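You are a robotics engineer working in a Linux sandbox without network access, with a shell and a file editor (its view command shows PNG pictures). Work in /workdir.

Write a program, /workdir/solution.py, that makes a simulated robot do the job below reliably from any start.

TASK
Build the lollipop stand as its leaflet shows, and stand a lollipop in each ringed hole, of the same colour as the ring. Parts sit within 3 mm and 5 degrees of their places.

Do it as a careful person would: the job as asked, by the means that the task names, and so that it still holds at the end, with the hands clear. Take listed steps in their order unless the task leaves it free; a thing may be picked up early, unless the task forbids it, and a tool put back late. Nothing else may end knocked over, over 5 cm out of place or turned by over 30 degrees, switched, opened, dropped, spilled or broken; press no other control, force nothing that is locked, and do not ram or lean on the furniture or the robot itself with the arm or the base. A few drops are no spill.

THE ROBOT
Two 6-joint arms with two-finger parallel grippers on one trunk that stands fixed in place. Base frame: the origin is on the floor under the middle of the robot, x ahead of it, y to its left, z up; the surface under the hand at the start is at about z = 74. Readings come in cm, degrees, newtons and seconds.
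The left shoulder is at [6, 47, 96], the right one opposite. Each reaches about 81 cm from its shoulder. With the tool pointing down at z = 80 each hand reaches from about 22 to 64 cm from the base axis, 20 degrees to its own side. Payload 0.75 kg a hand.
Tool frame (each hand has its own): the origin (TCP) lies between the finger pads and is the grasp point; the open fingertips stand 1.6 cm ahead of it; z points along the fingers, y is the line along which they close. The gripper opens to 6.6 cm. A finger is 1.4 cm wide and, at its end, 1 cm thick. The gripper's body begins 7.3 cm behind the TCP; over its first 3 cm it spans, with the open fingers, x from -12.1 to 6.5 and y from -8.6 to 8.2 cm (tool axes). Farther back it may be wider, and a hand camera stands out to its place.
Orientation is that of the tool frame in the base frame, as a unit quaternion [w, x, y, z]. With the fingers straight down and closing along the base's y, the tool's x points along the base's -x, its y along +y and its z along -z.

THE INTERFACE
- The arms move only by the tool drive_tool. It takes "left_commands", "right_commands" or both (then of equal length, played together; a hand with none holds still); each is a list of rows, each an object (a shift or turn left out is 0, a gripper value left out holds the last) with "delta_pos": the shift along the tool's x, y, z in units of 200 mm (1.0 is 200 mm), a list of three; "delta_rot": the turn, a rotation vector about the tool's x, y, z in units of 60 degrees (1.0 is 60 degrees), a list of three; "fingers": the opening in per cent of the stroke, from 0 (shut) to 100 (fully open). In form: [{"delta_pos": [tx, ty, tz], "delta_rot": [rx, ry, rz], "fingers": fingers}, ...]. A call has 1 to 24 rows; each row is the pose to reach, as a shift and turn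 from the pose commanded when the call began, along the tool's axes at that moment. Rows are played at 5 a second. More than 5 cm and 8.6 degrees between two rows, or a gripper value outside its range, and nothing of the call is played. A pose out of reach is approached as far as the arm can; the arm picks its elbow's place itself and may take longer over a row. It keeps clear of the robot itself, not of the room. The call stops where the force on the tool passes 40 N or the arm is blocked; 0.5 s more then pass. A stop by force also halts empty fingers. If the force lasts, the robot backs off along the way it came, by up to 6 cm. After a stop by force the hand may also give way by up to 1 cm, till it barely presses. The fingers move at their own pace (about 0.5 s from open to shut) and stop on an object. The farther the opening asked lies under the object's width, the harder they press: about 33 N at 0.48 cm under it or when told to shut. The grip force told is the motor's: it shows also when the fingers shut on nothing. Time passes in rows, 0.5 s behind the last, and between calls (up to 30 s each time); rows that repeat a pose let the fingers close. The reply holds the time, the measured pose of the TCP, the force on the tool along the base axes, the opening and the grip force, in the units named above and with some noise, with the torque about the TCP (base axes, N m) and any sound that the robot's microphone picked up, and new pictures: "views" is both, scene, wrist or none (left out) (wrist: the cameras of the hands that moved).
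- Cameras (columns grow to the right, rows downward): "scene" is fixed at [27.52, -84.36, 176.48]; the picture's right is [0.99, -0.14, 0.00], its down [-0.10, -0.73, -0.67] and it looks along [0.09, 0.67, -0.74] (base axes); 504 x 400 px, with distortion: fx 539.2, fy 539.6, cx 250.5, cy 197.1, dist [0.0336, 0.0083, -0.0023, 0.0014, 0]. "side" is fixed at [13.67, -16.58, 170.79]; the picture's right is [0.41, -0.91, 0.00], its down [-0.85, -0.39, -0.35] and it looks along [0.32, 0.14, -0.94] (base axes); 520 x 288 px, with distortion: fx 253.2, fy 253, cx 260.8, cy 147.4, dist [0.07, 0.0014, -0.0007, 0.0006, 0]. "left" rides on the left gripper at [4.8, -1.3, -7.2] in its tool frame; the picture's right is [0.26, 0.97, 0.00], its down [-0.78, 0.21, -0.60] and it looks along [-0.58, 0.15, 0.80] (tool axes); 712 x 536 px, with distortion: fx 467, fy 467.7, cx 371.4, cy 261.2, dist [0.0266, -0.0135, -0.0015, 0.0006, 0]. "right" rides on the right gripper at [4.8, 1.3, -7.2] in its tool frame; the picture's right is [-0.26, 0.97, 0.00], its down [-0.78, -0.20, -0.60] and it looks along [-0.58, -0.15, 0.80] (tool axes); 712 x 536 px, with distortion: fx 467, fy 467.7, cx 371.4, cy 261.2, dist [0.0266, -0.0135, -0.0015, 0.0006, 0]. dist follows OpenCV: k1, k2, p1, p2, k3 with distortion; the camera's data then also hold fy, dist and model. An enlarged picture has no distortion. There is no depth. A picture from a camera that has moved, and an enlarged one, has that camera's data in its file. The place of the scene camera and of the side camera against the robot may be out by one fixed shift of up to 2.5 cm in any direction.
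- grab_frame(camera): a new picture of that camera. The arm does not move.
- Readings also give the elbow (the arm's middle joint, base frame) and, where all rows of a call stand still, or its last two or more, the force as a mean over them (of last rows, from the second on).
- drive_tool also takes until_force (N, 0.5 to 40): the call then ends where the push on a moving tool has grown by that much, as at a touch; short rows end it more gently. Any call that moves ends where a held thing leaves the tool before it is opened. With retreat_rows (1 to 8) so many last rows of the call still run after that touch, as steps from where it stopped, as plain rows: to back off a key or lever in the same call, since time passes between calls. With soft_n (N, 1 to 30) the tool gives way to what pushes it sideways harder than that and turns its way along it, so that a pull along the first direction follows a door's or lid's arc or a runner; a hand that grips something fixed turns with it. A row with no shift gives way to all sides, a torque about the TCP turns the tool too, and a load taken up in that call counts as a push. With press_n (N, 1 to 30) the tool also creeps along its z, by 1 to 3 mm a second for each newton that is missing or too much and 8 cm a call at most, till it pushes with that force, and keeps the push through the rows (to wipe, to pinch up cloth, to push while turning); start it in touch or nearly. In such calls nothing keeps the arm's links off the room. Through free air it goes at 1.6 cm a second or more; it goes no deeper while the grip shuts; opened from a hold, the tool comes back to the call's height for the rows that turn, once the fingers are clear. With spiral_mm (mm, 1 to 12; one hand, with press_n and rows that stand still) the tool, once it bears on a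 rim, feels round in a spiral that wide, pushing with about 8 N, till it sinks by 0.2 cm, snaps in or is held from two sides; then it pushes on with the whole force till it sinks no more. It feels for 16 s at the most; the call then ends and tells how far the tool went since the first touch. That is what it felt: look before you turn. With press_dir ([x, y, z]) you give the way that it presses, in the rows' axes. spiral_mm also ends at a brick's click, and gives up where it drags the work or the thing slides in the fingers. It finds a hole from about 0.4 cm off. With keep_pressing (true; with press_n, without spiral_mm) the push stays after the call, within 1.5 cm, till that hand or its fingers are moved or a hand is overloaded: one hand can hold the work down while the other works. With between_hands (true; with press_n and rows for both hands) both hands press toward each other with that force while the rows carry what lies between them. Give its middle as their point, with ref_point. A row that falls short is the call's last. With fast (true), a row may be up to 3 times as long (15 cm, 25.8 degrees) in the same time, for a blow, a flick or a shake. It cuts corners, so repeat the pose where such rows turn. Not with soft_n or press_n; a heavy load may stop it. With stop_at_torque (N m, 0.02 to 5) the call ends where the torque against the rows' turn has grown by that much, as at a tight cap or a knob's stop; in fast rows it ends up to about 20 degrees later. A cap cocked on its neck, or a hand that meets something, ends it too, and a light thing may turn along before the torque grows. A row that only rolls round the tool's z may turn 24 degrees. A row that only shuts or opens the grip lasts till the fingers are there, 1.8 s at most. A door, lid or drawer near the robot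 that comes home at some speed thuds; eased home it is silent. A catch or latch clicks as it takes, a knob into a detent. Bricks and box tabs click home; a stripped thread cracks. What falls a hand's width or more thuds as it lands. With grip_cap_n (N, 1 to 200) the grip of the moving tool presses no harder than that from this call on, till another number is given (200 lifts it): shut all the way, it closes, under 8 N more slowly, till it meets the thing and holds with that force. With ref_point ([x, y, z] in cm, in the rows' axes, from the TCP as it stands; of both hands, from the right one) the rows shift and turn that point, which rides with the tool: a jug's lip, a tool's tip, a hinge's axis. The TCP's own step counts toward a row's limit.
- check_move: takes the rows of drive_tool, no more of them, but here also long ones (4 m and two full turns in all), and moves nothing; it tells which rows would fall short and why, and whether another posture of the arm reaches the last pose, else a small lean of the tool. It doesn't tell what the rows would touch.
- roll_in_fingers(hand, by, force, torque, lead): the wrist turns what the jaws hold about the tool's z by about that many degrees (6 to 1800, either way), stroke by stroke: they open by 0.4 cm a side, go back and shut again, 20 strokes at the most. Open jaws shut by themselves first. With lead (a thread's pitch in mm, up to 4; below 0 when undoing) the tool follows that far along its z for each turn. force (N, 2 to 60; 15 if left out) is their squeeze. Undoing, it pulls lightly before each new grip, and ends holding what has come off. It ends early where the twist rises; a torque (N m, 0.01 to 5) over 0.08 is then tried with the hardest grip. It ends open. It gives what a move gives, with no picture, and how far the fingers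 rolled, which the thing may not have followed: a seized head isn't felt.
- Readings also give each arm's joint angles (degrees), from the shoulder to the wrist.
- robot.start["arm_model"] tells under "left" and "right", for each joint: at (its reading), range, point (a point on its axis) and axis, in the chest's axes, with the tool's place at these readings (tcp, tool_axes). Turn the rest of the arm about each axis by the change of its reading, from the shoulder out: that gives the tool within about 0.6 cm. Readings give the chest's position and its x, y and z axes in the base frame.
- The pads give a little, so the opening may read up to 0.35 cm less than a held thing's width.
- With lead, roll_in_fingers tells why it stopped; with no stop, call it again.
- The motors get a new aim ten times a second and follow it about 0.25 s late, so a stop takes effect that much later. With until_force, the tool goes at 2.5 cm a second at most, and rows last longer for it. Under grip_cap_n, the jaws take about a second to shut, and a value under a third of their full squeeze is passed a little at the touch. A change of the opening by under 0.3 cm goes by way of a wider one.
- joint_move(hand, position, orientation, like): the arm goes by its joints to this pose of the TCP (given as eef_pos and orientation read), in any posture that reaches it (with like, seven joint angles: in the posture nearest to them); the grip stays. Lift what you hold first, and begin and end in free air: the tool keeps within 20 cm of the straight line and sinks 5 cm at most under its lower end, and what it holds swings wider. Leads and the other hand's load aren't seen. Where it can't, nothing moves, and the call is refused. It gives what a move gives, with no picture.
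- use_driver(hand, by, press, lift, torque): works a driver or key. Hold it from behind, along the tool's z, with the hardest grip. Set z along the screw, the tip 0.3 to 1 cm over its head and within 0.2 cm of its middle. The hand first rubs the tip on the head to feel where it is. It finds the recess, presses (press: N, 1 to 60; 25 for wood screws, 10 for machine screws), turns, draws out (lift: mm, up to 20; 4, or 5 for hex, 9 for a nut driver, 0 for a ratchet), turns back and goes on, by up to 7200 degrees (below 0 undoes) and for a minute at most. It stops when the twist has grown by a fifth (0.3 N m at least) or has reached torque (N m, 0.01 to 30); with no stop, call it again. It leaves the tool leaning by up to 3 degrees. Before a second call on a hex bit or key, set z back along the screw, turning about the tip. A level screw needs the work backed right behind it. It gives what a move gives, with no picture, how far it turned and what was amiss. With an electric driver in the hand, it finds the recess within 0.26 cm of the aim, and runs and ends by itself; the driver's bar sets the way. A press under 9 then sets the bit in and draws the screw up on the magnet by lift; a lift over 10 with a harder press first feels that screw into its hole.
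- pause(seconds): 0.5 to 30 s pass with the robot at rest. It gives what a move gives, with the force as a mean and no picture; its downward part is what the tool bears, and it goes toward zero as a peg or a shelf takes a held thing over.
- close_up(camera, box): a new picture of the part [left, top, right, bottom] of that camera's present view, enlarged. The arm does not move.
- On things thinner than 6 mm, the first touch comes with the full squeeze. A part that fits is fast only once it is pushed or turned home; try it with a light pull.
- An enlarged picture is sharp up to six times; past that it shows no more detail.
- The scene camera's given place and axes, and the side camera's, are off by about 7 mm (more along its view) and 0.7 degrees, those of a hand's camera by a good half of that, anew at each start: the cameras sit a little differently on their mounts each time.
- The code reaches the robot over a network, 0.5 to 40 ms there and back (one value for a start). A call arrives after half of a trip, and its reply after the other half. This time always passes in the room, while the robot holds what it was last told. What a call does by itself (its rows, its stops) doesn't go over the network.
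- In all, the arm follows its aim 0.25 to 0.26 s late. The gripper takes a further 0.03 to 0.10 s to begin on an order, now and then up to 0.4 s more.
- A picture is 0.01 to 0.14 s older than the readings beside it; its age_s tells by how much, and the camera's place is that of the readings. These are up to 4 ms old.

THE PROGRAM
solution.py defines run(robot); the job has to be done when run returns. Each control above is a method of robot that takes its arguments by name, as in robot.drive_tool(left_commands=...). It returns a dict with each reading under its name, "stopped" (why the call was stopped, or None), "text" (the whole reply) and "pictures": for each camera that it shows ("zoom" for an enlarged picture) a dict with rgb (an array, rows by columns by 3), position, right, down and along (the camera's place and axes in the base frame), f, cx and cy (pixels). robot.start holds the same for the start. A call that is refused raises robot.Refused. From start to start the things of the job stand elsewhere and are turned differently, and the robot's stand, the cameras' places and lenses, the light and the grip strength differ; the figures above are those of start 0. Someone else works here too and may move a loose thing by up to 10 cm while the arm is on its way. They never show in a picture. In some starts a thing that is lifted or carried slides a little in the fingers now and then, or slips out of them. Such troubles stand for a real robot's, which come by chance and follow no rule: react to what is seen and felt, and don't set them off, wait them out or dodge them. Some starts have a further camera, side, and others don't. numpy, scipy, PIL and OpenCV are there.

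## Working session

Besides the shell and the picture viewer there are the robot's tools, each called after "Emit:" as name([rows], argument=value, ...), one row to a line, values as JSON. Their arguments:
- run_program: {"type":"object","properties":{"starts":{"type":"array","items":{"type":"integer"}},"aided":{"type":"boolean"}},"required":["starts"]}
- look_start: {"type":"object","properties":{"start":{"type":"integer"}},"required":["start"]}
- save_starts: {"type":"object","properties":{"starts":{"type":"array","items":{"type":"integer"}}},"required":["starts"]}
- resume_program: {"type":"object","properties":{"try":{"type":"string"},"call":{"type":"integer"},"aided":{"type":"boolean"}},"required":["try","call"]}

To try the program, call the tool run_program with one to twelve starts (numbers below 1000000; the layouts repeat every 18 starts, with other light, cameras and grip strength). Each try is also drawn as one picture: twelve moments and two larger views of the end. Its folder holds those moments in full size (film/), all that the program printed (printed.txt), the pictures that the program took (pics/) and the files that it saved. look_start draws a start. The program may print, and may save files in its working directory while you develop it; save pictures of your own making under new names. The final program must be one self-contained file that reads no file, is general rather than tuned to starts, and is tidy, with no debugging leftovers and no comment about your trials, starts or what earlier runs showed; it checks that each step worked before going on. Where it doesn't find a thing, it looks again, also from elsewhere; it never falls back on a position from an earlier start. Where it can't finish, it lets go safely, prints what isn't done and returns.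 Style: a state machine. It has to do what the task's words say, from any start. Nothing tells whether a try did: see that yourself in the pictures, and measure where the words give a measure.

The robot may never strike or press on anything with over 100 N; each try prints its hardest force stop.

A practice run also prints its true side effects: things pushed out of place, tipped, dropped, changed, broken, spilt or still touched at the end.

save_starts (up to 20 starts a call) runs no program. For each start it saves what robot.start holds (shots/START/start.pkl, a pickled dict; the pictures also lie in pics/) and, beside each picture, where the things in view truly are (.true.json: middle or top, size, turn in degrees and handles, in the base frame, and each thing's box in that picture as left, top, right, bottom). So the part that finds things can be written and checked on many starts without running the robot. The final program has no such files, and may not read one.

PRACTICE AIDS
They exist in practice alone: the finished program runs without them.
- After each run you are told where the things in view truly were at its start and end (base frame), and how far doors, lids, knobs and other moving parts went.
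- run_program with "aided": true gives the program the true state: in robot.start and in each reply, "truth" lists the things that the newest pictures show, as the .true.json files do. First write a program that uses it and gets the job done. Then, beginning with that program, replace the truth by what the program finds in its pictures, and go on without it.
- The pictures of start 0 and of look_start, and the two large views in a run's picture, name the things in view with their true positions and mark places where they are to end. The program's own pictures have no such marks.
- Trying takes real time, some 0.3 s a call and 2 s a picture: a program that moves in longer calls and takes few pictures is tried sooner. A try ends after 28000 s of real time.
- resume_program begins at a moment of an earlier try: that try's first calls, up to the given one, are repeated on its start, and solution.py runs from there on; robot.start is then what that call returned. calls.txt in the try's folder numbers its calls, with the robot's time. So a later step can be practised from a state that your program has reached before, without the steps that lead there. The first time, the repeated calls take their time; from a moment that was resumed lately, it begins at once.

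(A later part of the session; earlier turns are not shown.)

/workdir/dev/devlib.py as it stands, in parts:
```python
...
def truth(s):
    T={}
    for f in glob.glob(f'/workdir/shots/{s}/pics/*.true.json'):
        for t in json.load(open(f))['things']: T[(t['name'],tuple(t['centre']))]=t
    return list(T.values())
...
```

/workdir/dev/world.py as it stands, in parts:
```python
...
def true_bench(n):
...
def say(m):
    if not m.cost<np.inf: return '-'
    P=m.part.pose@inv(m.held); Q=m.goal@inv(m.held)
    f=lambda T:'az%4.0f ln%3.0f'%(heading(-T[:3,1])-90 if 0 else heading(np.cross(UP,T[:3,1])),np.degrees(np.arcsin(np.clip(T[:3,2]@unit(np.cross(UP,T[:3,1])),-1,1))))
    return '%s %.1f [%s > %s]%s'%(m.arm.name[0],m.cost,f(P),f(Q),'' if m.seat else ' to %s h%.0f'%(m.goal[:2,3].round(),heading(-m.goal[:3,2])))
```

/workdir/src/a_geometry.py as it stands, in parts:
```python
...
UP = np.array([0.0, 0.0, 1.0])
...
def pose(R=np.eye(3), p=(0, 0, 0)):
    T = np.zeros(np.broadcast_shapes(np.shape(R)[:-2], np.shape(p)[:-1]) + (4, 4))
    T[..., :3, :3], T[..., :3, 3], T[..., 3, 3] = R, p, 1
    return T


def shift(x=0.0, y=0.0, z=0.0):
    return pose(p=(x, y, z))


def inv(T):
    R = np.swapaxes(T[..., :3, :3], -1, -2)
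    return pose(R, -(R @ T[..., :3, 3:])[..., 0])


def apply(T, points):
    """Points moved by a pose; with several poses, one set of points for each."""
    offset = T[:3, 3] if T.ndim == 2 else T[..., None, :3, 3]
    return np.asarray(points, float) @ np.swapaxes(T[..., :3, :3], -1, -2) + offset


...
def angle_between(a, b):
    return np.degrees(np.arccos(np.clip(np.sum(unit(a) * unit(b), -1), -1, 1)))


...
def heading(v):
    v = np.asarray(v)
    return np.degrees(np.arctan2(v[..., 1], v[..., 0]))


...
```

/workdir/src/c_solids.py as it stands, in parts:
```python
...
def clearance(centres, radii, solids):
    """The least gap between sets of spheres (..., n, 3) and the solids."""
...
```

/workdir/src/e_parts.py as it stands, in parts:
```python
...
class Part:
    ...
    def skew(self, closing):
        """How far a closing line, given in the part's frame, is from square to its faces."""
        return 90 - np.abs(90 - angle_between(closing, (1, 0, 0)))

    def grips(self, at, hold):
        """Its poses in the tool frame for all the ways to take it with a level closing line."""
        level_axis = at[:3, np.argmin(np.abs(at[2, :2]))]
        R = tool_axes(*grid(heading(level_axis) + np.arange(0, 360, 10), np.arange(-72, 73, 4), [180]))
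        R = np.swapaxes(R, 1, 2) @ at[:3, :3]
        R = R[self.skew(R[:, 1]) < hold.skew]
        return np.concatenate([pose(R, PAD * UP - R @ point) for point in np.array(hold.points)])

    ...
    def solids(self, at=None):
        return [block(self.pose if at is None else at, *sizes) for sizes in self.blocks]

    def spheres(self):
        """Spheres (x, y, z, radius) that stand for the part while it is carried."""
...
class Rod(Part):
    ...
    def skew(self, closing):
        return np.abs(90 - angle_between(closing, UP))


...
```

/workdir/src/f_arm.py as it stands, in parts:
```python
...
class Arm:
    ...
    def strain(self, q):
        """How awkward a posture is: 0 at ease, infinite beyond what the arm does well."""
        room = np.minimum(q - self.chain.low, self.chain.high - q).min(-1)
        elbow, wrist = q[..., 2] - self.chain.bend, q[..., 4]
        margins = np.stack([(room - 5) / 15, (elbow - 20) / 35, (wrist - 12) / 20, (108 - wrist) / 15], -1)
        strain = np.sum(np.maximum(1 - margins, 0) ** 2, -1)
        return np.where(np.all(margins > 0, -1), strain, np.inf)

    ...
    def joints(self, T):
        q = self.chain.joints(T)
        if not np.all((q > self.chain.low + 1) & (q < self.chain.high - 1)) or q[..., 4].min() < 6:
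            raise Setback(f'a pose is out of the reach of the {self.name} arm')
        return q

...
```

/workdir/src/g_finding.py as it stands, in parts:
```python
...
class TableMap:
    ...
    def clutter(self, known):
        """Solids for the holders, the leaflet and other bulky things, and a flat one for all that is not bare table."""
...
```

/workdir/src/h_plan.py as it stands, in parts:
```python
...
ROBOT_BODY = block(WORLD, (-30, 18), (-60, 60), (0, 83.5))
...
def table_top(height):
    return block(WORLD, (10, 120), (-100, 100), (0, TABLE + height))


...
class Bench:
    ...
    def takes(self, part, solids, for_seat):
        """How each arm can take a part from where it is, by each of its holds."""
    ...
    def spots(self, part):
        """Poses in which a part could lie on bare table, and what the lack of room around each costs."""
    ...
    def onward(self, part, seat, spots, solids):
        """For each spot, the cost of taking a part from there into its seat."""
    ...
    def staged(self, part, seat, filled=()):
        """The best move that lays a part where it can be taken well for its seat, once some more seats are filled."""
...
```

View /workdir/v/m.png

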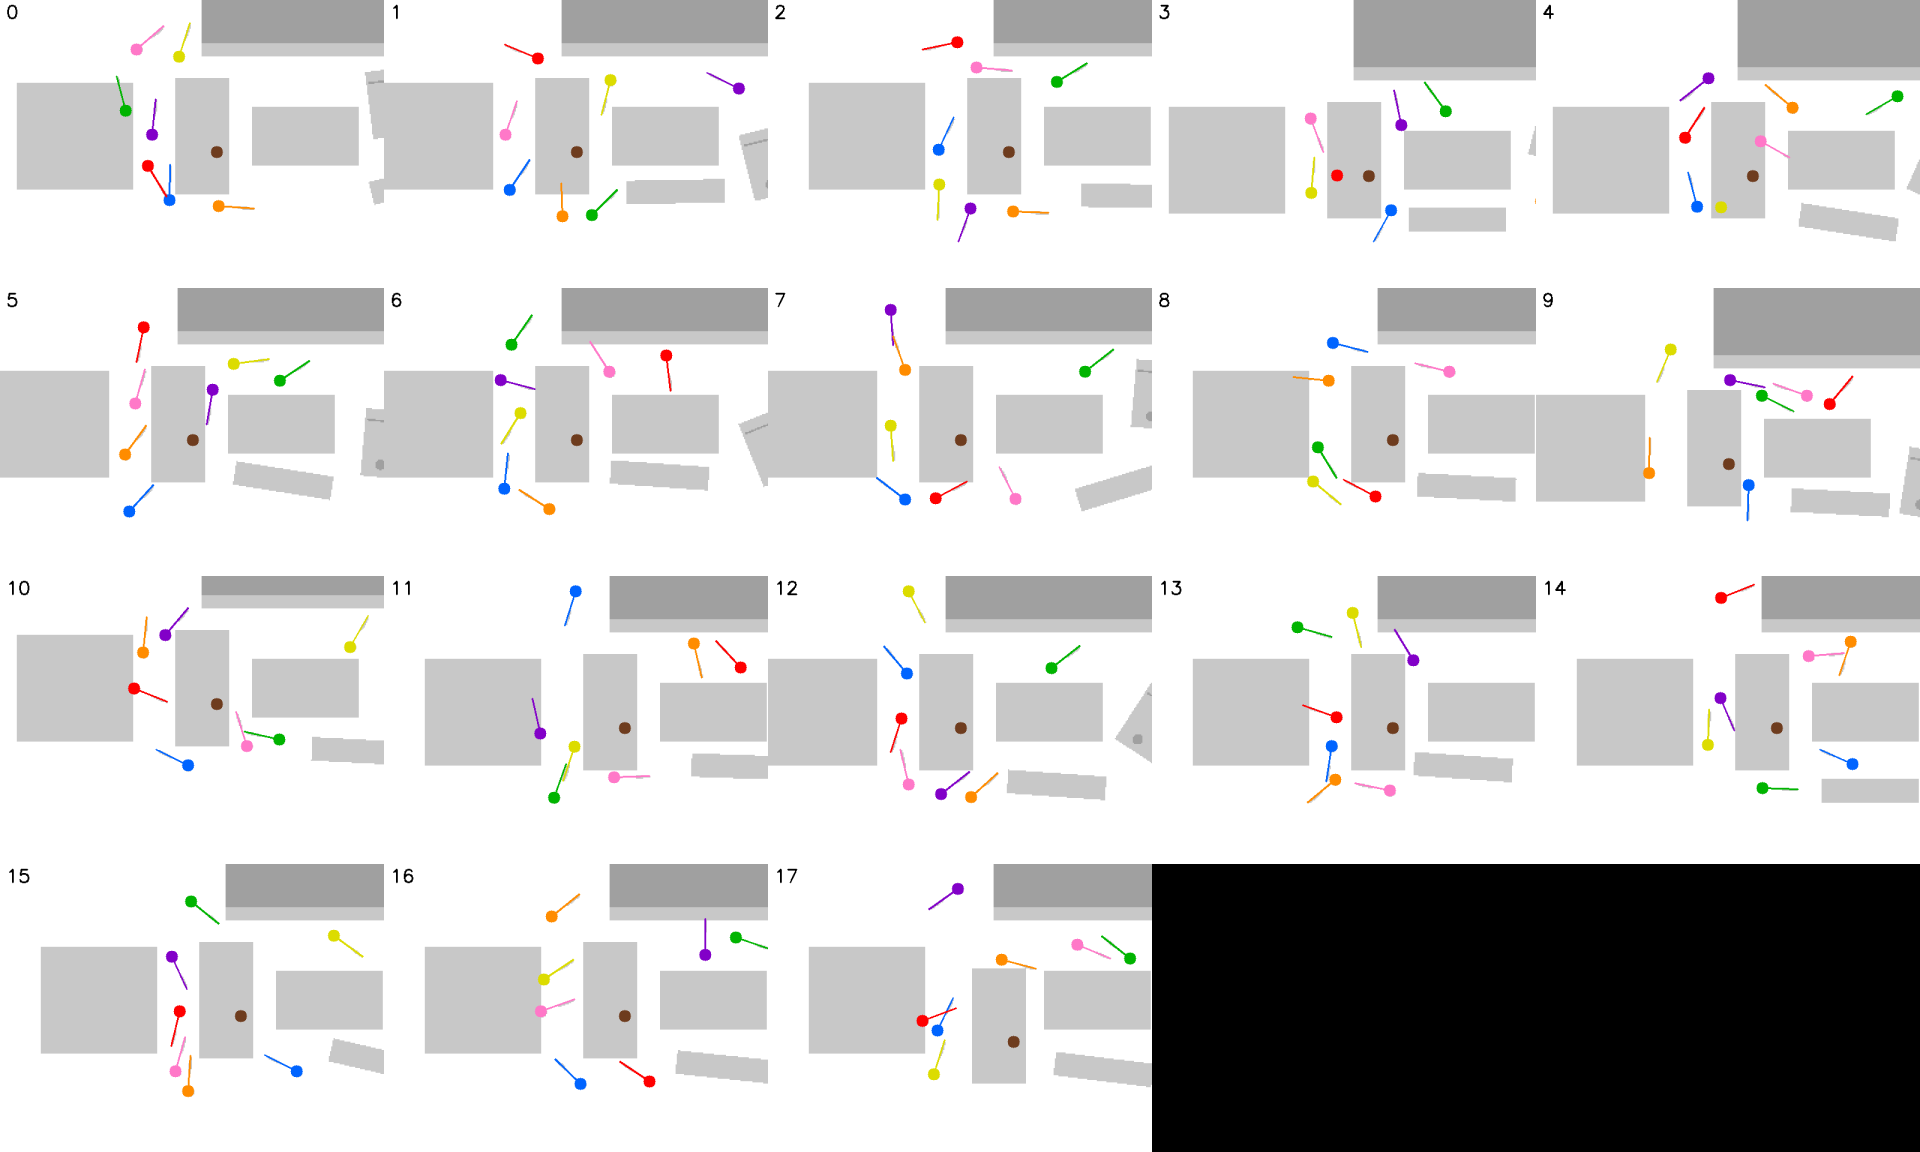

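```bash
cd /workdir/dev; python3 - <<'E'
from world import *
for n in range(18):
    print(n,[(t['name'],np.round(t['centre']).astype(int).tolist(),np.round(t['size']).astype(int).tolist(),round(t['yaw'])) for t in truth(n) if 'lolli' not in t['name'] and 'stand' not in t['name'] and 'holder' not in t['name']])
E
cat > t35.py <<'E'
from world import *
for a in sys.argv[1:]:
    n,c=a.split(':'); b=true_bench(int(n)); L=[l for l in b.lollipops if l.colour==c][0]
    b.clutter.pop(2)
    seat=[s for s in b.seats if L in s.takers][0]; stand=b.seats[:4]
    print(a,L.pose[:3,3],'rel',apply(inv(b.base.pose),L.pose[:3,3]),'stick az %.0f tilt %.0f'%(heading(-L.pose[:3,2]),angle_between(L.pose[:3,2],UP)))
    for nm,f in (('now',()),('built',stand)):
        print('   ',nm,[('h%d'%L.holds.index(t.hold),t.arm.name[0],len(t.costs),round(float(t.costs.min()),1)) for t in b.takes(L,b.solids(L,filled=f),False)])
    sp,co=b.spots(L); on=b.onward(L,seat,sp,b.solids(L,filled=stand)); print('    spots',len(sp),np.isfinite(on).sum(),(on+co).min(),'staged',say(b.staged(L,seat,stand)))
E
python3 t35.py 2:pink 5:purple 6:red 7:green 9:blue 9:purple 12:green 12:yellow 13:purple 14:orange 10:orange 11:pink 17:blue 0:green
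```

```text
0 [('folded orange t-shirt', [47, 44, 77], [19, 23, 2], -89), ('folded orange t-shirt', [47, 45, 75], [19, 23, 2], -91)]
1 [('green toffee', [38, -38, 75], [3, 8, 2], -89)]
2 [('folded orange t-shirt', [47, 40, 77], [19, 23, 2], -89), ('folded orange t-shirt', [47, 40, 75], [19, 23, 2], -91)]
3 [('folded orange t-shirt', [42, 44, 77], [19, 23, 2], -89)]
4 [('folded orange t-shirt', [42, 44, 77], [19, 23, 2], -89)]
5 [('folded orange t-shirt', [47, 50, 77], [19, 23, 2], -89), ('folded orange t-shirt', [47, 50, 75], [19, 23, 2], -91)]
6 [('folded orange t-shirt', [47, 50, 77], [19, 23, 2], -89), ('folded orange t-shirt', [47, 50, 75], [19, 23, 2], -91)]
7 [('folded orange t-shirt', [47, 50, 77], [19, 23, 2], -89)]
8 [('green toffee', [38, -48, 75], [3, 8, 2], -89)]
9 [('folded orange t-shirt', [42, 50, 77], [19, 23, 2], -89)]
10 [('green toffee', [44, -42, 75], [3, 8, 2], -89)]
11 [('folded orange t-shirt', [47, 40, 77], [19, 23, 2], -89), ('folded orange t-shirt', [47, 40, 75], [19, 23, 2], -91)]
12 [('folded orange t-shirt', [47, 50, 77], [19, 23, 2], -89)]
13 [('folded orange t-shirt', [47, 40, 77], [19, 23, 2], -89), ('folded orange t-shirt', [47, 40, 75], [19, 23, 2], -91)]
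14 [('green toffee', [38, -48, 75], [3, 8, 2], -89)]
15 [('folded orange t-shirt', [47, 40, 77], [19, 23, 2], -89)]
16 [('folded orange t-shirt', [47, 40, 77], [19, 23, 2], -89), ('folded orange t-shirt', [47, 40, 75], [19, 23, 2], -91)]
17 []
2:pink [60.97 16.55 75.38] rel [14.17 25.05 -1.22] stick az -95 tilt 81
    now []
    built []
    spots 2202 1587 0.836873357857808 staged -
5:purple [53.82 15.72 75.38] rel [ 7.02 14.22 -1.22] stick az 171 tilt 81
    now []
    built []
    spots 2432 1662 0.8694019675961604 staged -
6:red [60.94  1.17 75.38] rel [14.14 -0.33 -1.22] stick az -173 tilt 81
    now []
    built []
    spots 2245 1375 0.905497389272089 staged -
7:green [57.61 -6.09 75.38] rel [10.81 -7.59 -1.22] stick az -52 tilt 81
    now []
    built []
    spots 2097 1345 0.8562218130783231 staged -
9:blue [33.96 15.69 75.38] rel [-7.84 14.19 -1.22] stick az 178 tilt 81
    now []
    built []
    spots 2471 1787 0.7829671078577869 staged -
9:purple [55.78 19.61 75.38] rel [13.98 18.11 -1.22] stick az -101 tilt 81
    now []
    built []
    spots 2434 1774 0.8226563145359207 staged -
12:green [55.81  0.91 75.38] rel [ 9.01 -0.59 -1.22] stick az -52 tilt 81
    now []
    built []
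    spots 2449 1499 1.08212221293424 staged -
12:yellow [71.8  30.74 75.38] rel [25.   29.24 -1.22] stick az -152 tilt 81
    now []
    built []
    spots 2474 1527 1.0821222129342352 staged -
13:purple [57.44  5.6  75.3 ] rel [10.64 14.1  -1.3 ] stick az 31 tilt 90
    now []
    built []
    spots 2293 1518 0.7829671078577976 staged -
14:orange [61.3  -5.6  75.38] rel [14.5   2.9  -1.22] stick az 161 tilt 81
    now []
    built []
    spots 2567 1486 0.8776007251210164 staged -
10:orange [59.05 30.22 75.38] rel [ 7.25 33.72 -1.22] stick az -6 tilt 81
    now [('h0', 'l', 202, 0.1), ('h1', 'l', 202, 2.4), ('h2', 'l', 31, 3.2)]
    built [('h0', 'l', 202, 0.1), ('h1', 'l', 202, 2.4), ('h2', 'l', 31, 3.2)]
    spots 2354 1296 1.0341025523194527 staged l 6.7 [az -46 ln  4 > az  40 ln  4] to [35.  0.] h80
11:pink [33.09 12.06 75.38] rel [-13.71  20.56  -1.22] stick az -88 tilt 81
    now []
    built []
    spots 2273 1616 0.7435903419516596 staged -
17:blue [40.35 24.74 75.38] rel [-6.45 33.24 -1.22] stick az -26 tilt 81
    now [('h0', 'l', 24, 1.0), ('h1', 'l', 24, 2.4)]
    built [('h0', 'l', 24, 1.0), ('h1', 'l', 24, 2.4)]
    spots 2453 1690 0.7439046078578008 staged l 7.9 [az-166 ln-16 > az-100 ln-16] to [50. 22.] h40
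0:green [51.93 33.86 75.38] rel [ 5.13 37.36 -1.22] stick az 14 tilt 81
    now [('h0', 'l', 279, 0.1), ('h1', 'l', 279, 2.3), ('h2', 'l', 55, 3.0)]
    built [('h0', 'l', 279, 0.1), ('h1', 'l', 279, 2.3), ('h2', 'l', 55, 3.0)]
    spots 2226 1545 0.7120292994960313 staged l 5.9 [az-166 ln  0 > az 100 ln -0] to [35.  2.] h-80
```

```bash
cd /workdir/dev; cat > t36.py <<'E'
from world import *
def named(b,L):
    out=[('body',[ROBOT_BODY]),('table',[table_top(-.4)])]+[(n,[s]) for n,s in zip(('pholder','lholder','leaflet'),b.clutter)]
    return out+[(p.name[:6]+('!' if p is L else ''),p.solids()) for p in b.parts if p.pose is not None]
for a in sys.argv[1:]:
    n,c=a.split(':'); b=true_bench(int(n)); L=[l for l in b.lollipops if l.colour==c][0]
    b.clutter.pop(2); N=named(b,L); print(a,'rel',apply(inv(b.base.pose),L.pose[:3,3]),'stick az %.0f'%heading(-L.pose[:3,2]))
    for hi,hold in enumerate(L.holds):
      if hi==0: continue
      for arm in b.arms:
        helds=L.grips(L.pose,hold); P=L.pose@inv(helds)
        Ps=np.stack([P,P@shift(z=-2.5),P@shift(z=-5),shift(z=4)@P]); q=arm.chain.joints(Ps); ok=np.isfinite(arm.strain(q)).all(0)
        if not ok.any(): print('    h%d'%hi,arm.name,'no reach'); continue
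        ce,r=arm.spheres(q[:,ok],hold.opening); G=np.array([clearance(ce,r,s).min(0) for _,s in N]); k=np.argmax(G.min(0))
        print('    h%d'%hi,arm.name,ok.sum(),'best %.2f'%G[:,k].min(),[(N[i][0],round(float(G[i,k]),2)) for i in np.argsort(G[:,k])[:3]],'z',P[ok][k][:3,2],'skew %.0f'%L.skew(helds[ok][k][1,:3]))
E
python3 t36.py 2:pink 5:purple 6:red 7:green 9:blue 9:purple 12:green 12:yellow 13:purple 14:orange 11:pink
```

```text
2:pink rel [14.17 25.05 -1.22] stick az -95
    h1 right no reach
    h1 left 100 best -0.55 [('lholder', -0.55), ('pink l!', 0.36), ('table', 0.77)] z [ 0.04 -0.47 -0.88] skew 10
    h2 right no reach
    h2 left no reach
5:purple rel [ 7.02 14.22 -1.22] stick az 171
    h1 right no reach
    h1 left 308 best -0.55 [('lholder', -0.55), ('base', 0.31), ('purple!', 0.36)] z [-0.05  0.05 -1.  ] skew 39
    h2 right no reach
    h2 left 90 best -0.55 [('lholder', -0.55), ('purple!', 0.5), ('table', 0.54)] z [-0.21  0.03 -0.98] skew 0
6:red rel [14.14 -0.33 -1.22] stick az -173
    h1 right no reach
    h1 left no reach
    h2 right no reach
    h2 left no reach
7:green rel [10.81 -7.59 -1.22] stick az -52
    h1 right no reach
    h1 left no reach
    h2 right no reach
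    h2 left no reach
9:blue rel [-7.84 14.19 -1.22] stick az 178
    h1 right 12 best -0.53 [('lholder', -0.53), ('body', -0.26), ('shelf', -0.18)] z [ 0.59  0.46 -0.67] skew 39
    h1 left 517 best -0.53 [('lholder', -0.53), ('body', -0.35), ('blue l!', 0.36)] z [ 0.66  0.35 -0.67] skew 30
    h2 right no reach
    h2 left 128 best -0.28 [('lholder', -0.28), ('brown ', 0.32), ('blue l!', 0.5)] z [-0.07  0.   -1.  ] skew 0
9:purple rel [13.98 18.11 -1.22] stick az -101
    h1 right no reach
    h1 left 338 best -0.43 [('lholder', -0.43), ('leaflet', -0.39), ('purple!', 0.36)] z [ 0.05  0.04 -1.  ] skew 39
    h2 right no reach
    h2 left 62 best -1.62 [('leaflet', -1.62), ('green ', 0.06), ('purple!', 0.5)] z [-0. -0. -1.] skew 0
12:green rel [ 9.01 -0.59 -1.22] stick az -52
    h1 right no reach
    h1 left 109 best -0.51 [('base', -0.51), ('green !', 0.36), ('table', 0.77)] z [ 0.25 -0.47 -0.85] skew 10
    h2 right no reach
    h2 left no reach
12:yellow rel [25.   29.24 -1.22] stick az -152
    h1 right no reach
    h1 left 62 best 0.09 [('leaflet', 0.09), ('yellow!', 0.31), ('table', 0.78)] z [ 0.63 -0.13 -0.77] skew 39
    h2 right no reach
    h2 left 34 best -1.49 [('leaflet', -1.49), ('lholder', -1.12), ('yellow!', 0.5)] z [ 0.61  0.33 -0.72] skew 0
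13:purple rel [10.64 14.1  -1.3 ] stick az 31
    h1 right no reach
    h1 left 38 best -0.63 [('lholder', -0.63), ('purple!', 0.36), ('brown ', 0.64)] z [ 0.46 -0.07 -0.88] skew 40
    h2 right no reach
    h2 left no reach
14:orange rel [14.5   2.9  -1.22] stick az 161
    h1 right 32 best -0.14 [('base', -0.14), ('orange!', 0.36), ('pink l', 0.58)] z [ 0.55  0.21 -0.81] skew 39
    h1 left no reach
    h2 right no reach
    h2 left no reach
11:pink rel [-13.71  20.56  -1.22] stick az -88
    h1 right 142 best -0.53 [('lholder', -0.53), ('body', -0.31), ('pink l!', 0.14)] z [ 0.46  0.59 -0.67] skew 39
    h1 left 445 best -0.52 [('lholder', -0.52), ('table', -0.5), ('body', 0.19)] z [ 0.39  0.73 -0.56] skew 30
    h2 right 66 best -0.28 [('lholder', -0.28), ('pink l!', 0.5), ('brown ', 0.54)] z [-0.    0.14 -0.99] skew 0
    h2 left 104 best -0.28 [('lholder', -0.28), ('brown ', 0.02), ('pink l!', 0.5)] z [ 0.   -0.07 -1.  ] skew 0
```

Emit:
run_program(starts=[1,3,8,15])

```text
start 1: the program ran to its end; ended at 3623 s after 935 calls; force stops 0; side effects: none; picture: runs/018_start1/film.png
truly, at the start (base frame, cm): stand post middle [36.7, -20.5, 79.5], turned -76.0 degrees; stand post middle [38.4, -27.3, 79.5], turned -76.0 degrees; stand shelf middle [35.2, -0.7, 74.9], turned -89.0 degrees; lollipop sign middle [46.5, -21.7, 80.7], turned -76.0 degrees; purple lollipop middle [57.9, -11.2, 74.9], turned -27.0 degrees; blue lollipop middle [38.0, 32.1, 74.9], turned -123.0 degrees; pink lollipop middle [49.8, 33.7, 74.9], turned -108.0 degrees; red lollipop middle [64.0, 30.8, 74.9], turned -22.0 degrees; yellow lollipop middle [55.3, 13.6, 74.9], turned 75.0 degrees; green lollipop middle [32.4, 14.5, 74.9], turned -135.0 degrees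; orange lollipop middle [32.8, 22.9, 76.0], turned -88.0 degrees; brown lollipop middle [43.4, 19.7, 78.8], turned -129.0 degrees; parts holder middle [41.9, -22.8, 75.0], turned -76.0 degrees; lollipop holder middle [46.8, 23.0, 75.0], turned -90.0 degrees; stand base middle [46.8, 1.5, 75.3], turned -90.0 degrees; green toffee middle [38.5, -37.5, 75.2], turned -89.0 degrees
truly, at the end (base frame, cm): stand post middle [36.7, -20.5, 79.5], turned -76.0 degrees; stand post middle [38.4, -27.3, 79.5], turned -76.0 degrees; stand shelf middle [35.2, -0.7, 74.9], turned -89.0 degrees; lollipop sign middle [46.5, -21.7, 80.7], turned -76.0 degrees; purple lollipop middle [57.9, -11.2, 74.9], turned -27.0 degrees; blue lollipop middle [38.0, 32.1, 74.9], turned -123.0 degrees; pink lollipop middle [49.8, 33.7, 74.9], turned -108.0 degrees; red lollipop middle [64.0, 30.8, 74.9], turned -22.0 degrees; yellow lollipop middle [30.2, 31.0, 74.9], turned 7.0 degrees; green lollipop middle [32.4, 14.5, 74.9], turned -135.0 degrees; orange lollipop middle [32.8, 22.9, 76.0], turned -88.0 degrees; folded orange t-shirt middle [47.0, 49.5, 77.1], turned -89.0 degrees; green toffee middle [37.1, -48.1, 75.2], turned 77.0 degrees; green toffee middle [38.5, -53.1, 75.2], turned -106.0 degrees; purple toffee middle [36.5, -57.7, 75.2], turned 168.0 degrees; purple toffee middle [37.0, -43.0, 75.2], turned 172.0 degrees
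3 76.7]; sign MISSING; post [ 36.8 -27.4  79.2]; post MISSING; pink [47.  34.5 75.3]; blue [35.5 33.7 75.4]; purple [ 54.7 -14.3  76.9]; orange [35.4 23.  77.4]; green [30.1 16.6 75.3]; yellow [30.5 28.  75.4]; red [66.2 32.5 75.3]; brown [68.5 11.8 83.1]
[911 3478s] survey 
[922 3535s] find_parts 
      ? pink [47.02 34.49 75.35] [ 0.93 -0.34 -0.15] 0.81 0.91 6
      ? blue [35.53 33.71 75.35] [ 0.81 -0.57 -0.15] 0.77 0.91 6
      ? purple [43.8  44.65 77.64] [-0.54  0.7  -0.46] 0.54 0.27 6
      ? purple [43.58 54.15 78.57] [-0.55 -0.6  -0.58] 0.46 0.28 4
      ? orange [35.33 22.97 77.32] [-0.91 -0.04 -0.42] 0.82 1.08 6
      ? green [30.06 16.56 75.35] [ 0.7  -0.7  -0.15] 0.67 0.78 6
      ? yellow [30.46 28.06 75.35] [-0.13  0.98 -0.15] 0.74 1.19 6
      ? red [66.12 32.47 75.35] [-0.73 -0.67 -0.15] 0.66 1.01 6
      ? brown [37.95 54.18 77.63] [ 0.73 -0.51 -0.46] 0.47 0.25 5
      ? brown [67.16 10.79 83.1 ] [ 0.  0. -1.] 0.53 0.61 2
    shelf [34.9  0.3 76.7]; sign MISSING; post [ 36.3 -27.5  79.5]; post MISSING; pink [47.  34.5 75.4]; blue [35.5 33.7 75.4]; purple MISSING; orange [35.3 23.  77.4]; green [30.1 16.6 75.3]; yellow [30.5 28.  75.3]; red [66.2 32.5 75.4]; brown [67.2 10.8 83.1]
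[922 3535s] survey 
[934 3590s] find_parts 
      ? pink [47.02 34.49 75.35] [ 0.93 -0.34 -0.15] 0.81 0.91 6
      ? blue [35.52 33.69 75.35] [ 0.81 -0.57 -0.15] 0.79 0.96 6
      ? purple [43.71 44.72 77.32] [-0.52  0.74 -0.42] 0.51 0.29 6
      ? purple [43.64 54.3  78.38] [ 0.45 -0.7  -0.56] 0.51 0.29 4
      ? orange [35.33 22.95 77.37] [-0.9  -0.04 -0.42] 0.82 1.14 6
      ? green [30.07 16.56 75.35] [ 0.7  -0.7  -0.15] 0.66 0.79 6
      ? yellow [30.45 28.07 75.35] [-0.13  0.98 -0.15] 0.77 1.19 6
      ? red [66.12 32.46 75.35] [-0.73 -0.67 -0.15] 0.81 1.16 6
      ? brown [37.98 54.15 77.65] [ 0.7  -0.54 -0.46] 0.51 0.25 6
      ? brown [42.1  51.07 77.34] [ 0.38 -0.82 -0.42] 0.49 0.26 6
      ? brown [64.05  6.23 86.13] [ 0.  0. -1.] 0.73 0.66 1
    shelf [34.9  0.3 76.7]; sign MISSING; post MISSING; post MISSING; pink [47.  34.5 75.4]; blue [35.5 33.7 75.4]; purple MISSING; orange [35.3 23.  77.4]; green [30.  16.6 75.3]; yellow [30.5 28.  75.4]; red [66.2 32.5 75.4]; brown [64.   6.3 86.1]
[934 3590s] choose 
Setback: no part that is next in turn can be reached.
[934 3590s] finish 
Not in place: post, post, shelf, sign, pink lollipop, blue lollipop, purple lollipop, orange lollipop, green lollipop, yellow lollipop, red lollipop.
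real 5131 s, cpu 1616 s

start 3: the program ran to its end; ended at 4332 s after 1115 calls; force stops 0; side effects: lo brown is still touched; lo stock does not stay where it was left; picture: runs/018_start3/film.png
truly, at the start (base frame, cm): stand post middle [44.5, -22.7, 79.5], turned -105.0 degrees; stand post middle [42.7, -29.5, 79.5], turned -105.0 degrees; stand shelf middle [29.3, -3.5, 74.9], turned -90.0 degrees; lollipop sign middle [52.5, -28.5, 80.7], turned -105.0 degrees; purple lollipop middle [51.9, 8.7, 74.9], turned -78.0 degrees; blue lollipop middle [28.5, 11.7, 74.9], turned 60.0 degrees; pink lollipop middle [47.4, 25.9, 74.9], turned 111.0 degrees; red lollipop middle [38.4, 21.3, 78.8], turned -176.0 degrees; yellow lollipop middle [37.9, 26.6, 74.9], turned -95.0 degrees; green lollipop middle [54.3, 0.6, 74.9], turned -53.0 degrees; orange lollipop middle [30.3, -22.4, 74.9], turned 117.0 degrees; brown lollipop middle [38.4, 14.7, 78.8], turned -129.0 degrees; lollipop holder middle [41.8, 18.0, 75.0], turned -90.0 degrees; stand base middle [41.8, -3.5, 75.3], turned -90.0 degrees; folded orange t-shirt middle [42.0, 44.5, 77.1], turned -89.0 degrees; parts holder middle [47.9, -27.3, 75.0], turned -105.0 degrees
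truly, at the end (base frame, cm): stand post middle [23.6, -24.7, 75.0], turned -164.0 degrees; stand post middle [42.7, -29.5, 79.5], turned -104.0 degrees; stand shelf middle [29.3, -3.5, 74.9], turned -90.0 degrees; lollipop sign middle [52.6, -28.5, 80.7], turned -104.0 degrees; purple lollipop middle [40.3, 28.9, 74.9], turned -107.0 degrees; blue lollipop middle [57.7, 33.4, 74.9], turned -7.0 degrees; pink lollipop middle [47.4, 25.9, 74.9], turned 111.0 degrees; red lollipop middle [34.0, 45.3, 97.9], turned -42.0 degrees; yellow lollipop middle [27.5, 28.2, 74.9], turned 133.0 degrees; green lollipop middle [33.4, -25.0, 75.3], turned 123.0 degrees; orange lollipop middle [31.4, -26.0, 74.9], turned -173.0 degrees; brown lollipop middle [38.0, 50.1, 101.5], turned -121.0 degrees; lollipop holder middle [35.8, 50.3, 95.1], turned 54.0 degrees; folded orange t-shirt middle [42.0, 44.5, 77.1], turned -89.0 degrees; green toffee middle [39.5, -48.7, 75.2], turned -96.0 degrees; purple toffee middle [32.0, -48.0, 75.2], turned 172.0 degrees
  shelf [25.6 -1.5 78.3]; sign [ 48.3 -26.7  75.6]; post [ 38.9 -28.2  79.3]; post [ 26.9 -50.7  80. ]; pink [49.6 27.1 75.3]; blue [56.8 30.6 75.3]; purple [42.6 29.5 75.3]; orange [29.  53.  81.8]; green MISSING; yellow [29.1 30.4 75.3]; red [37.6 21.5 81.8]; brown [ 36.6 -47.2  76.1]
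[1086 4188s] survey 
[1098 4238s] find_parts 
      ? pink [49.52 27.04 75.35] [-0.93 -0.34 -0.15] 0.75 1.03 6
      ? blue [56.76 30.58 75.35] [ 0.13  0.98 -0.15] 0.65 1.17 6
      ? purple [42.57 29.48 75.35] [-0.97 -0.17 -0.15] 0.79 1.07 6
      ? purple [38.19 39.88 77.45] [-0.34  0.83 -0.43] 0.52 0.30 6
      ? orange [28.95 52.52 81.88] [ 0.7 -0.7  0.1] 0.56 0.59 1
      ? orange [25.58 52.99 92.26] [ 0.  0. -1.] 0.48 0.51 1
      ? yellow [29.02 30.32 75.35] [-0.73 -0.67 -0.15] 0.83 1.14 6
      ? red [37.85 21.7  82.34] [ 0.  0. -1.] 0.52 0.62 6
      ? brown [37.7  14.47 81.23] [-0.15 -0.31 -0.94] 0.47 0.34 6
    shelf [25.6 -1.5 78.3]; sign MISSING; post [ 38.9 -28.2  79.1]; post MISSING; pink [49.6 27.1 75.4]; blue [56.7 30.6 75.3]; purple [42.6 29.5 75.4]; orange [29.  52.5 81.9]; green MISSING; yellow [29.1 30.3 75.3]; red [37.8 21.7 82.4]; brown MISSING
[1098 4238s] survey 
[1109 4289s] find_parts 
      ? pink [49.54 27.08 75.35] [-0.9  -0.42 -0.15] 0.77 1.03 6
      ? blue [56.78 30.58 75.35] [ 0.13  0.98 -0.15] 0.75 1.20 6
      ? purple [42.58 29.46 75.35] [-0.97 -0.17 -0.15] 0.78 1.07 6
      ? purple [38.17 39.87 77.68] [-0.34  0.82 -0.46] 0.50 0.31 6
      ? purple [27.87  1.54 75.35] [-0.3  -0.94 -0.15] 0.58 0.32 6
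      ? orange [29.11 52.56 82.13] [ 0.59  0.7  -0.41] 0.52 0.51 2
      ? orange [25.58 52.99 92.26] [ 0.  0. -1.] 0.48 0.51 1
      ? yellow [29.08 30.28 75.35] [-0.73 -0.67 -0.15] 0.82 1.20 6
      ? red [37.64 21.52 81.83] [ 0.  0. -1.] 0.60 0.66 6
    shelf [25.6 -1.5 78.3]; sign MISSING; post [37.7 14.6 79.3]; post MISSING; pink [49.6 27.1 75.4]; blue [56.8 30.6 75.3]; purple [42.6 29.5 75.4]; orange [29.2 52.6 82.1]; green MISSING; yellow [29.1 30.3 75.4]; red [37.6 21.5 81.9]; brown MISSING
[1109 4289s] choose 
[1109 4289s] approach ('post', 'left', 0.6, 'seat')
     fit35 post turn [1.6 1.7 9.7] move [-0.09  0.04  0.05] body 48/48 shoulder 22/32
[1112 4324s] grasp 
     gap 2.52 miss [-0.06 -0.08 -0.11]
Setback: the fingers missed the post.
[1114 4328s] finish 
Not in place: post, post, shelf, sign, pink lollipop, blue lollipop, purple lollipop, orange lollipop, green lollipop, yellow lollipop, red lollipop.
real 6075 s, cpu 1859 s

start 8: the program ran to its end; ended at 861 s after 292 calls; force stops 0; side effects: none; picture: runs/018_start8/film.png
truly, at the start (base frame, cm): stand post middle [36.4, -28.6, 79.5], turned -89.0 degrees; stand post middle [36.6, -35.6, 79.5], turned -89.0 degrees; stand shelf middle [33.6, -5.4, 74.9], turned -93.0 degrees; lollipop sign middle [45.7, -31.9, 80.7], turned -89.0 degrees; purple lollipop middle [55.1, -27.9, 74.9], turned -127.0 degrees; blue lollipop middle [62.8, 19.3, 74.9], turned 166.0 degrees; pink lollipop middle [58.3, 1.0, 74.9], turned -14.0 degrees; red lollipop middle [33.0, 16.2, 74.9], turned -28.0 degrees; yellow lollipop middle [32.7, 24.1, 74.9], turned 141.0 degrees; green lollipop middle [39.2, 23.8, 74.9], turned 121.0 degrees; orange lollipop middle [56.0, 26.2, 74.9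], turned -5.0 degrees; brown lollipop middle [43.4, 9.7, 78.8], turned -129.0 degrees; stand base middle [46.8, -8.5, 75.3], turned -90.0 degrees; parts holder middle [41.0, -32.0, 75.0], turned -89.0 degrees; lollipop holder middle [46.8, 13.0, 75.0], turned -90.0 degrees; green toffee middle [38.5, -47.5, 75.2], turned -89.0 degrees
truly, at the end (base frame, cm): stand post middle [36.5, -28.5, 79.5], turned -89.0 degrees; stand post middle [66.0, 26.4, 75.0], turned 78.0 degrees; stand shelf middle [33.6, -5.4, 74.9], turned -93.0 degrees; lollipop sign middle [45.9, -31.8, 80.7], turned -89.0 degrees; purple lollipop middle [55.1, -27.9, 74.9], turned -127.0 degrees; blue lollipop middle [62.8, 19.3, 74.9], turned 166.0 degrees; pink lollipop middle [58.3, 1.0, 74.9], turned -14.0 degrees; red lollipop middle [33.0, 16.2, 74.9], turned -28.0 degrees; yellow lollipop middle [32.7, 24.1, 74.9], turned 141.0 degrees; green lollipop middle [39.2, 23.8, 74.9], turned 121.0 degrees; orange lollipop middle [56.0, 26.2, 74.9], turned -5.0 degrees; purple toffee middle [37.0, -53.0, 75.2], turned 172.0 degrees; green toffee middle [38.5, -47.5, 75.2], turned -89.0 degrees; green toffee middle [37.1, -58.1, 75.2], turned 77.0 degrees; green toffee middle [44.5, -53.7, 75.2], turned -96.0 degrees; folded orange t-shirt middle [47.0, 39.5, 77.1], turned -89.0 degrees
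 red 41/72 rim 102/243 yellow 50/72
     fit91 post turn [ 0.4  0.1 -0. ] move [ 0.05 -0.04 -0.38] shoulder 2/7
Setback: the post is not in the hand as it was.
[265 809s] recover 
[266 811s] regain 
     fit92 base turn [-0.4 -0.9  0.3] move [ 0.04 -0.13  0.26] green 36/36 orange 36/36 red 36/36 rim 128/128 yellow 36/36
     fit93 base turn [-0.6 -0.9 -0. ] move [ 0.03 -0.17  0.29] green 36/36 orange 36/36 red 36/36 rim 128/128 yellow 36/36
     fit94 base turn [ 0.  0. -0.] move [-0.18  0.76  0.01] green 72/72 orange 66/72 red 44/72 rim 88/256 yellow 70/72
     fit95 post turn [-0.2  0.6 -0.1] move [ 0.   -0.01 -0.47] shoulder 3/6
Setback: the post is not in the hand as it was.
[269 814s] recover 
[270 816s] regain 
[271 818s] carry 
[274 830s] lay_down 
     fit96 post turn [-0.1 -0.5  0.1] move [-0.02 -0.02  0.15] shoulder 2/7
Setback: the post is not in the hand as it was.
[274 830s] recover 
[275 832s] regain 
[275 832s] carry 
[276 834s] lay_down 
     fit97 post turn [ 0.  -0.3  0. ] move [ 0.   -0.02  0.09] shoulder 1/7
Setback: the post is not in the hand as it was.
[276 834s] recover 
[277 835s] regain 
[277 835s] carry 
[278 837s] lay_down 
     fit98 post turn [-0.  -0.6  0.1] move [-0.   -0.02  0.17] shoulder 1/6
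Setback: the post is not in the hand as it was.
[278 837s] recover 
[279 839s] regain 
[279 839s] carry 
[280 840s] lay_down 
     fit99 post turn [-0.  -0.5  0.1] move [-0.   -0.01  0.16] shoulder 1/6
Setback: the post is not in the hand as it was.
[280 840s] recover 
[281 842s] regain 
[281 842s] carry 
[282 844s] lay_down 
     fit100 post turn [-0.  -0.5  0.1] move [ 0.   -0.01  0.17] shoulder 1/6
Setback: the post is not in the hand as it was.
[282 844s] recover 
[283 846s] regain 
[283 846s] carry 
[284 847s] lay_down 
     fit101 post turn [-0.  -0.6  0.1] move [ 0.   -0.    0.19] shoulder 2/6
Setback: the post is not in the hand as it was.
[284 847s] recover 
[285 849s] regain 
[285 849s] carry 
[286 850s] lay_down 
     fit102 post turn [-0.  -0.5  0.1] move [ 0.01 -0.    0.17] shoulder 1/6
Setback: the post is not in the hand as it was.
[286 850s] recover 
[287 852s] regain 
[287 852s] carry 
[288 853s] lay_down 
     fit103 post turn [ 0.2 -0.8  0.1] move [ 0.09 -0.03  0.23] shoulder 3/7
Setback: the post is not in the hand as it was.
[288 853s] finish 
Not in place: post, post, shelf, sign, pink lollipop, blue lollipop, purple lollipop, orange lollipop, green lollipop, yellow lollipop, red lollipop.
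real 1244 s, cpu 177 s

start 15: the program ran to its end; ended at 4087 s after 1103 calls; force stops 0; side effects: none; picture: runs/018_start15/film.png
truly, at the start (base frame, cm): stand post middle [43.8, -29.1, 79.5], turned -82.0 degrees; stand post middle [44.8, -36.1, 79.5], turned -82.0 degrees; stand shelf middle [34.1, -18.8, 74.9], turned 77.0 degrees; lollipop sign middle [53.5, -31.3, 80.7], turned -82.0 degrees; purple lollipop middle [52.9, 22.9, 74.9], turned 115.0 degrees; blue lollipop middle [33.2, 0.9, 74.9], turned -27.0 degrees; pink lollipop middle [34.8, 22.6, 74.9], turned -105.0 degrees; red lollipop middle [41.3, 23.3, 74.9], turned 76.0 degrees; yellow lollipop middle [58.3, -12.0, 74.9], turned 144.0 degrees; green lollipop middle [65.3, 17.8, 74.9], turned 142.0 degrees; orange lollipop middle [30.7, 20.6, 74.9], turned -93.0 degrees; brown lollipop middle [43.4, 9.7, 78.8], turned -129.0 degrees; stand base middle [46.8, -8.5, 75.3], turned -90.0 degrees; lollipop holder middle [46.8, 13.0, 75.0], turned -90.0 degrees; parts holder middle [48.8, -32.0, 75.0], turned -82.0 degrees; folded orange t-shirt middle [47.0, 39.5, 77.1], turned -89.0 degrees
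truly, at the end (base frame, cm): stand post middle [50.3, -17.1, 80.1], turned 24.0 degrees; stand post middle [50.3, 0.1, 80.1], turned 46.0 degrees; stand shelf middle [50.3, -8.4, 84.5], turned -90.0 degrees; lollipop sign middle [53.6, -31.3, 80.7], turned -81.0 degrees; purple lollipop middle [52.9, 22.9, 74.9], turned 115.0 degrees; blue lollipop middle [33.2, 0.9, 74.9], turned -27.0 degrees; pink lollipop middle [34.8, 22.6, 74.9], turned -105.0 degrees; red lollipop middle [41.3, 23.3, 74.9], turned 76.0 degrees; yellow lollipop middle [35.4, -37.2, 74.9], turned -166.0 degrees; green lollipop middle [30.8, 9.3, 74.9], turned -7.0 degrees; orange lollipop middle [30.7, 20.6, 74.9], turned -93.0 degrees; purple toffee middle [37.0, -53.0, 75.2], turned 172.0 degrees; green toffee middle [38.5, -47.5, 75.2], turned -89.0 degrees; green toffee middle [37.1, -58.1, 75.2], turned 77.0 degrees; green toffee middle [44.5, -53.7, 75.2], turned -96.0 degrees; purple toffee middle [46.4, -49.0, 75.2], turned -11.0 degrees
55.3 24.4 75.4]; orange [ 55.4 -60.2  75.4]; green [30.3  6.5 75.3]; yellow MISSING; red [43.9 22.8 75.4]; brown [32.5 43.3 85.5]
[1078 3955s] survey 
[1089 4006s] find_parts 
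      ? pink [31.69 23.38 75.35] [ 0.96 -0.21 -0.15] 0.55 0.64 6
      ? blue [31.76 -1.64 75.35] [ 0.46  0.88 -0.15] 0.49 0.61 6
      ? purple [55.31 24.41 75.35] [-0.9  -0.42 -0.15] 0.81 1.04 6
      ? orange [27.53 20.77 75.35] [ 0.99 -0.04 -0.15] 0.54 0.63 6
      ? orange [ 46.5  -55.07  75.35] [ 0.3   0.94 -0.15] 0.46 0.34 2
      ? green [30.25  6.49 75.35] [ 0.09  0.98 -0.15] 0.57 0.82 6
      ? yellow [ 36.35 -59.9   75.35] [-0.04  0.99 -0.15] 0.55 0.45 1
      ? red [43.93 22.76 75.35] [-0.95  0.26 -0.15] 0.75 1.07 6
      ? brown [ 44.02 -16.9   77.4 ] [ 0.72 -0.55 -0.43] 0.46 0.28 6
      ? brown [42.98  9.82 82.02] [ 0.  0. -1.] 0.47 0.57 6
      ? brown [67.93 -3.71 81.69] [ 0.  0. -1.] 0.57 0.53 1
      ? brown [32.58 43.3  85.53] [ 0.  0. -1.] 0.50 0.51 1
      ? brown [ 74.87 -24.46  92.38] [ 0.  0. -1.] 0.52 0.74 1
    shelf MISSING; sign MISSING; post MISSING; post MISSING; pink [31.6 23.5 75.4]; blue [31.7 -1.7 75.3]; purple [55.3 24.4 75.4]; orange [27.4 20.8 75.4]; green [30.3  6.5 75.3]; yellow [ 36.5 -59.9  75.3]; red [44.  22.8 75.4]; brown [43.   9.8 82.1]
[1089 4006s] survey 
[1102 4058s] find_parts 
      ? pink [31.65 23.5  75.35] [ 0.95 -0.26 -0.15] 0.82 1.11 6
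      ? blue [31.77 -1.62 75.35] [ 0.46  0.88 -0.15] 0.81 1.07 6
      ? purple [55.31 24.41 75.35] [-0.9  -0.42 -0.15] 0.82 1.04 6
      ? purple [ 43.59 -61.    75.35] [ 0.91  0.38 -0.15] 0.52 0.41 1
      ? orange [27.48 20.85 75.35] [ 0.99 -0.04 -0.15] 0.80 1.14 6
      ? green [30.27  6.51 75.35] [ 0.09  0.98 -0.15] 0.82 1.10 6
      ? yellow [ 36.35 -59.9   75.35] [-0.04  0.99 -0.15] 0.55 0.45 1
      ? red [43.92 22.79 75.35] [-0.95  0.26 -0.15] 0.74 0.95 6
      ? brown [43.11  9.88 81.7 ] [ 0.  0. -1.] 0.62 0.66 6
      ? brown [32.58 43.3  85.53] [ 0.  0. -1.] 0.50 0.51 1
    shelf MISSING; sign MISSING; post MISSING; post MISSING; pink [31.6 23.5 75.4]; blue [31.8 -1.6 75.3]; purple [55.3 24.4 75.4]; orange [27.4 20.9 75.3]; green [30.3  6.5 75.3]; yellow [ 36.5 -59.9  75.3]; red [44.  22.8 75.4]; brown [43.1  9.9 81.7]
[1102 4058s] choose 
Setback: no part that is next in turn can be reached.
[1102 4058s] finish 
Not in place: post, post, shelf, sign, pink lollipop, blue lollipop, purple lollipop, orange lollipop, green lollipop, yellow lollipop, red lollipop.
real 5720 s, cpu 1655 s
```

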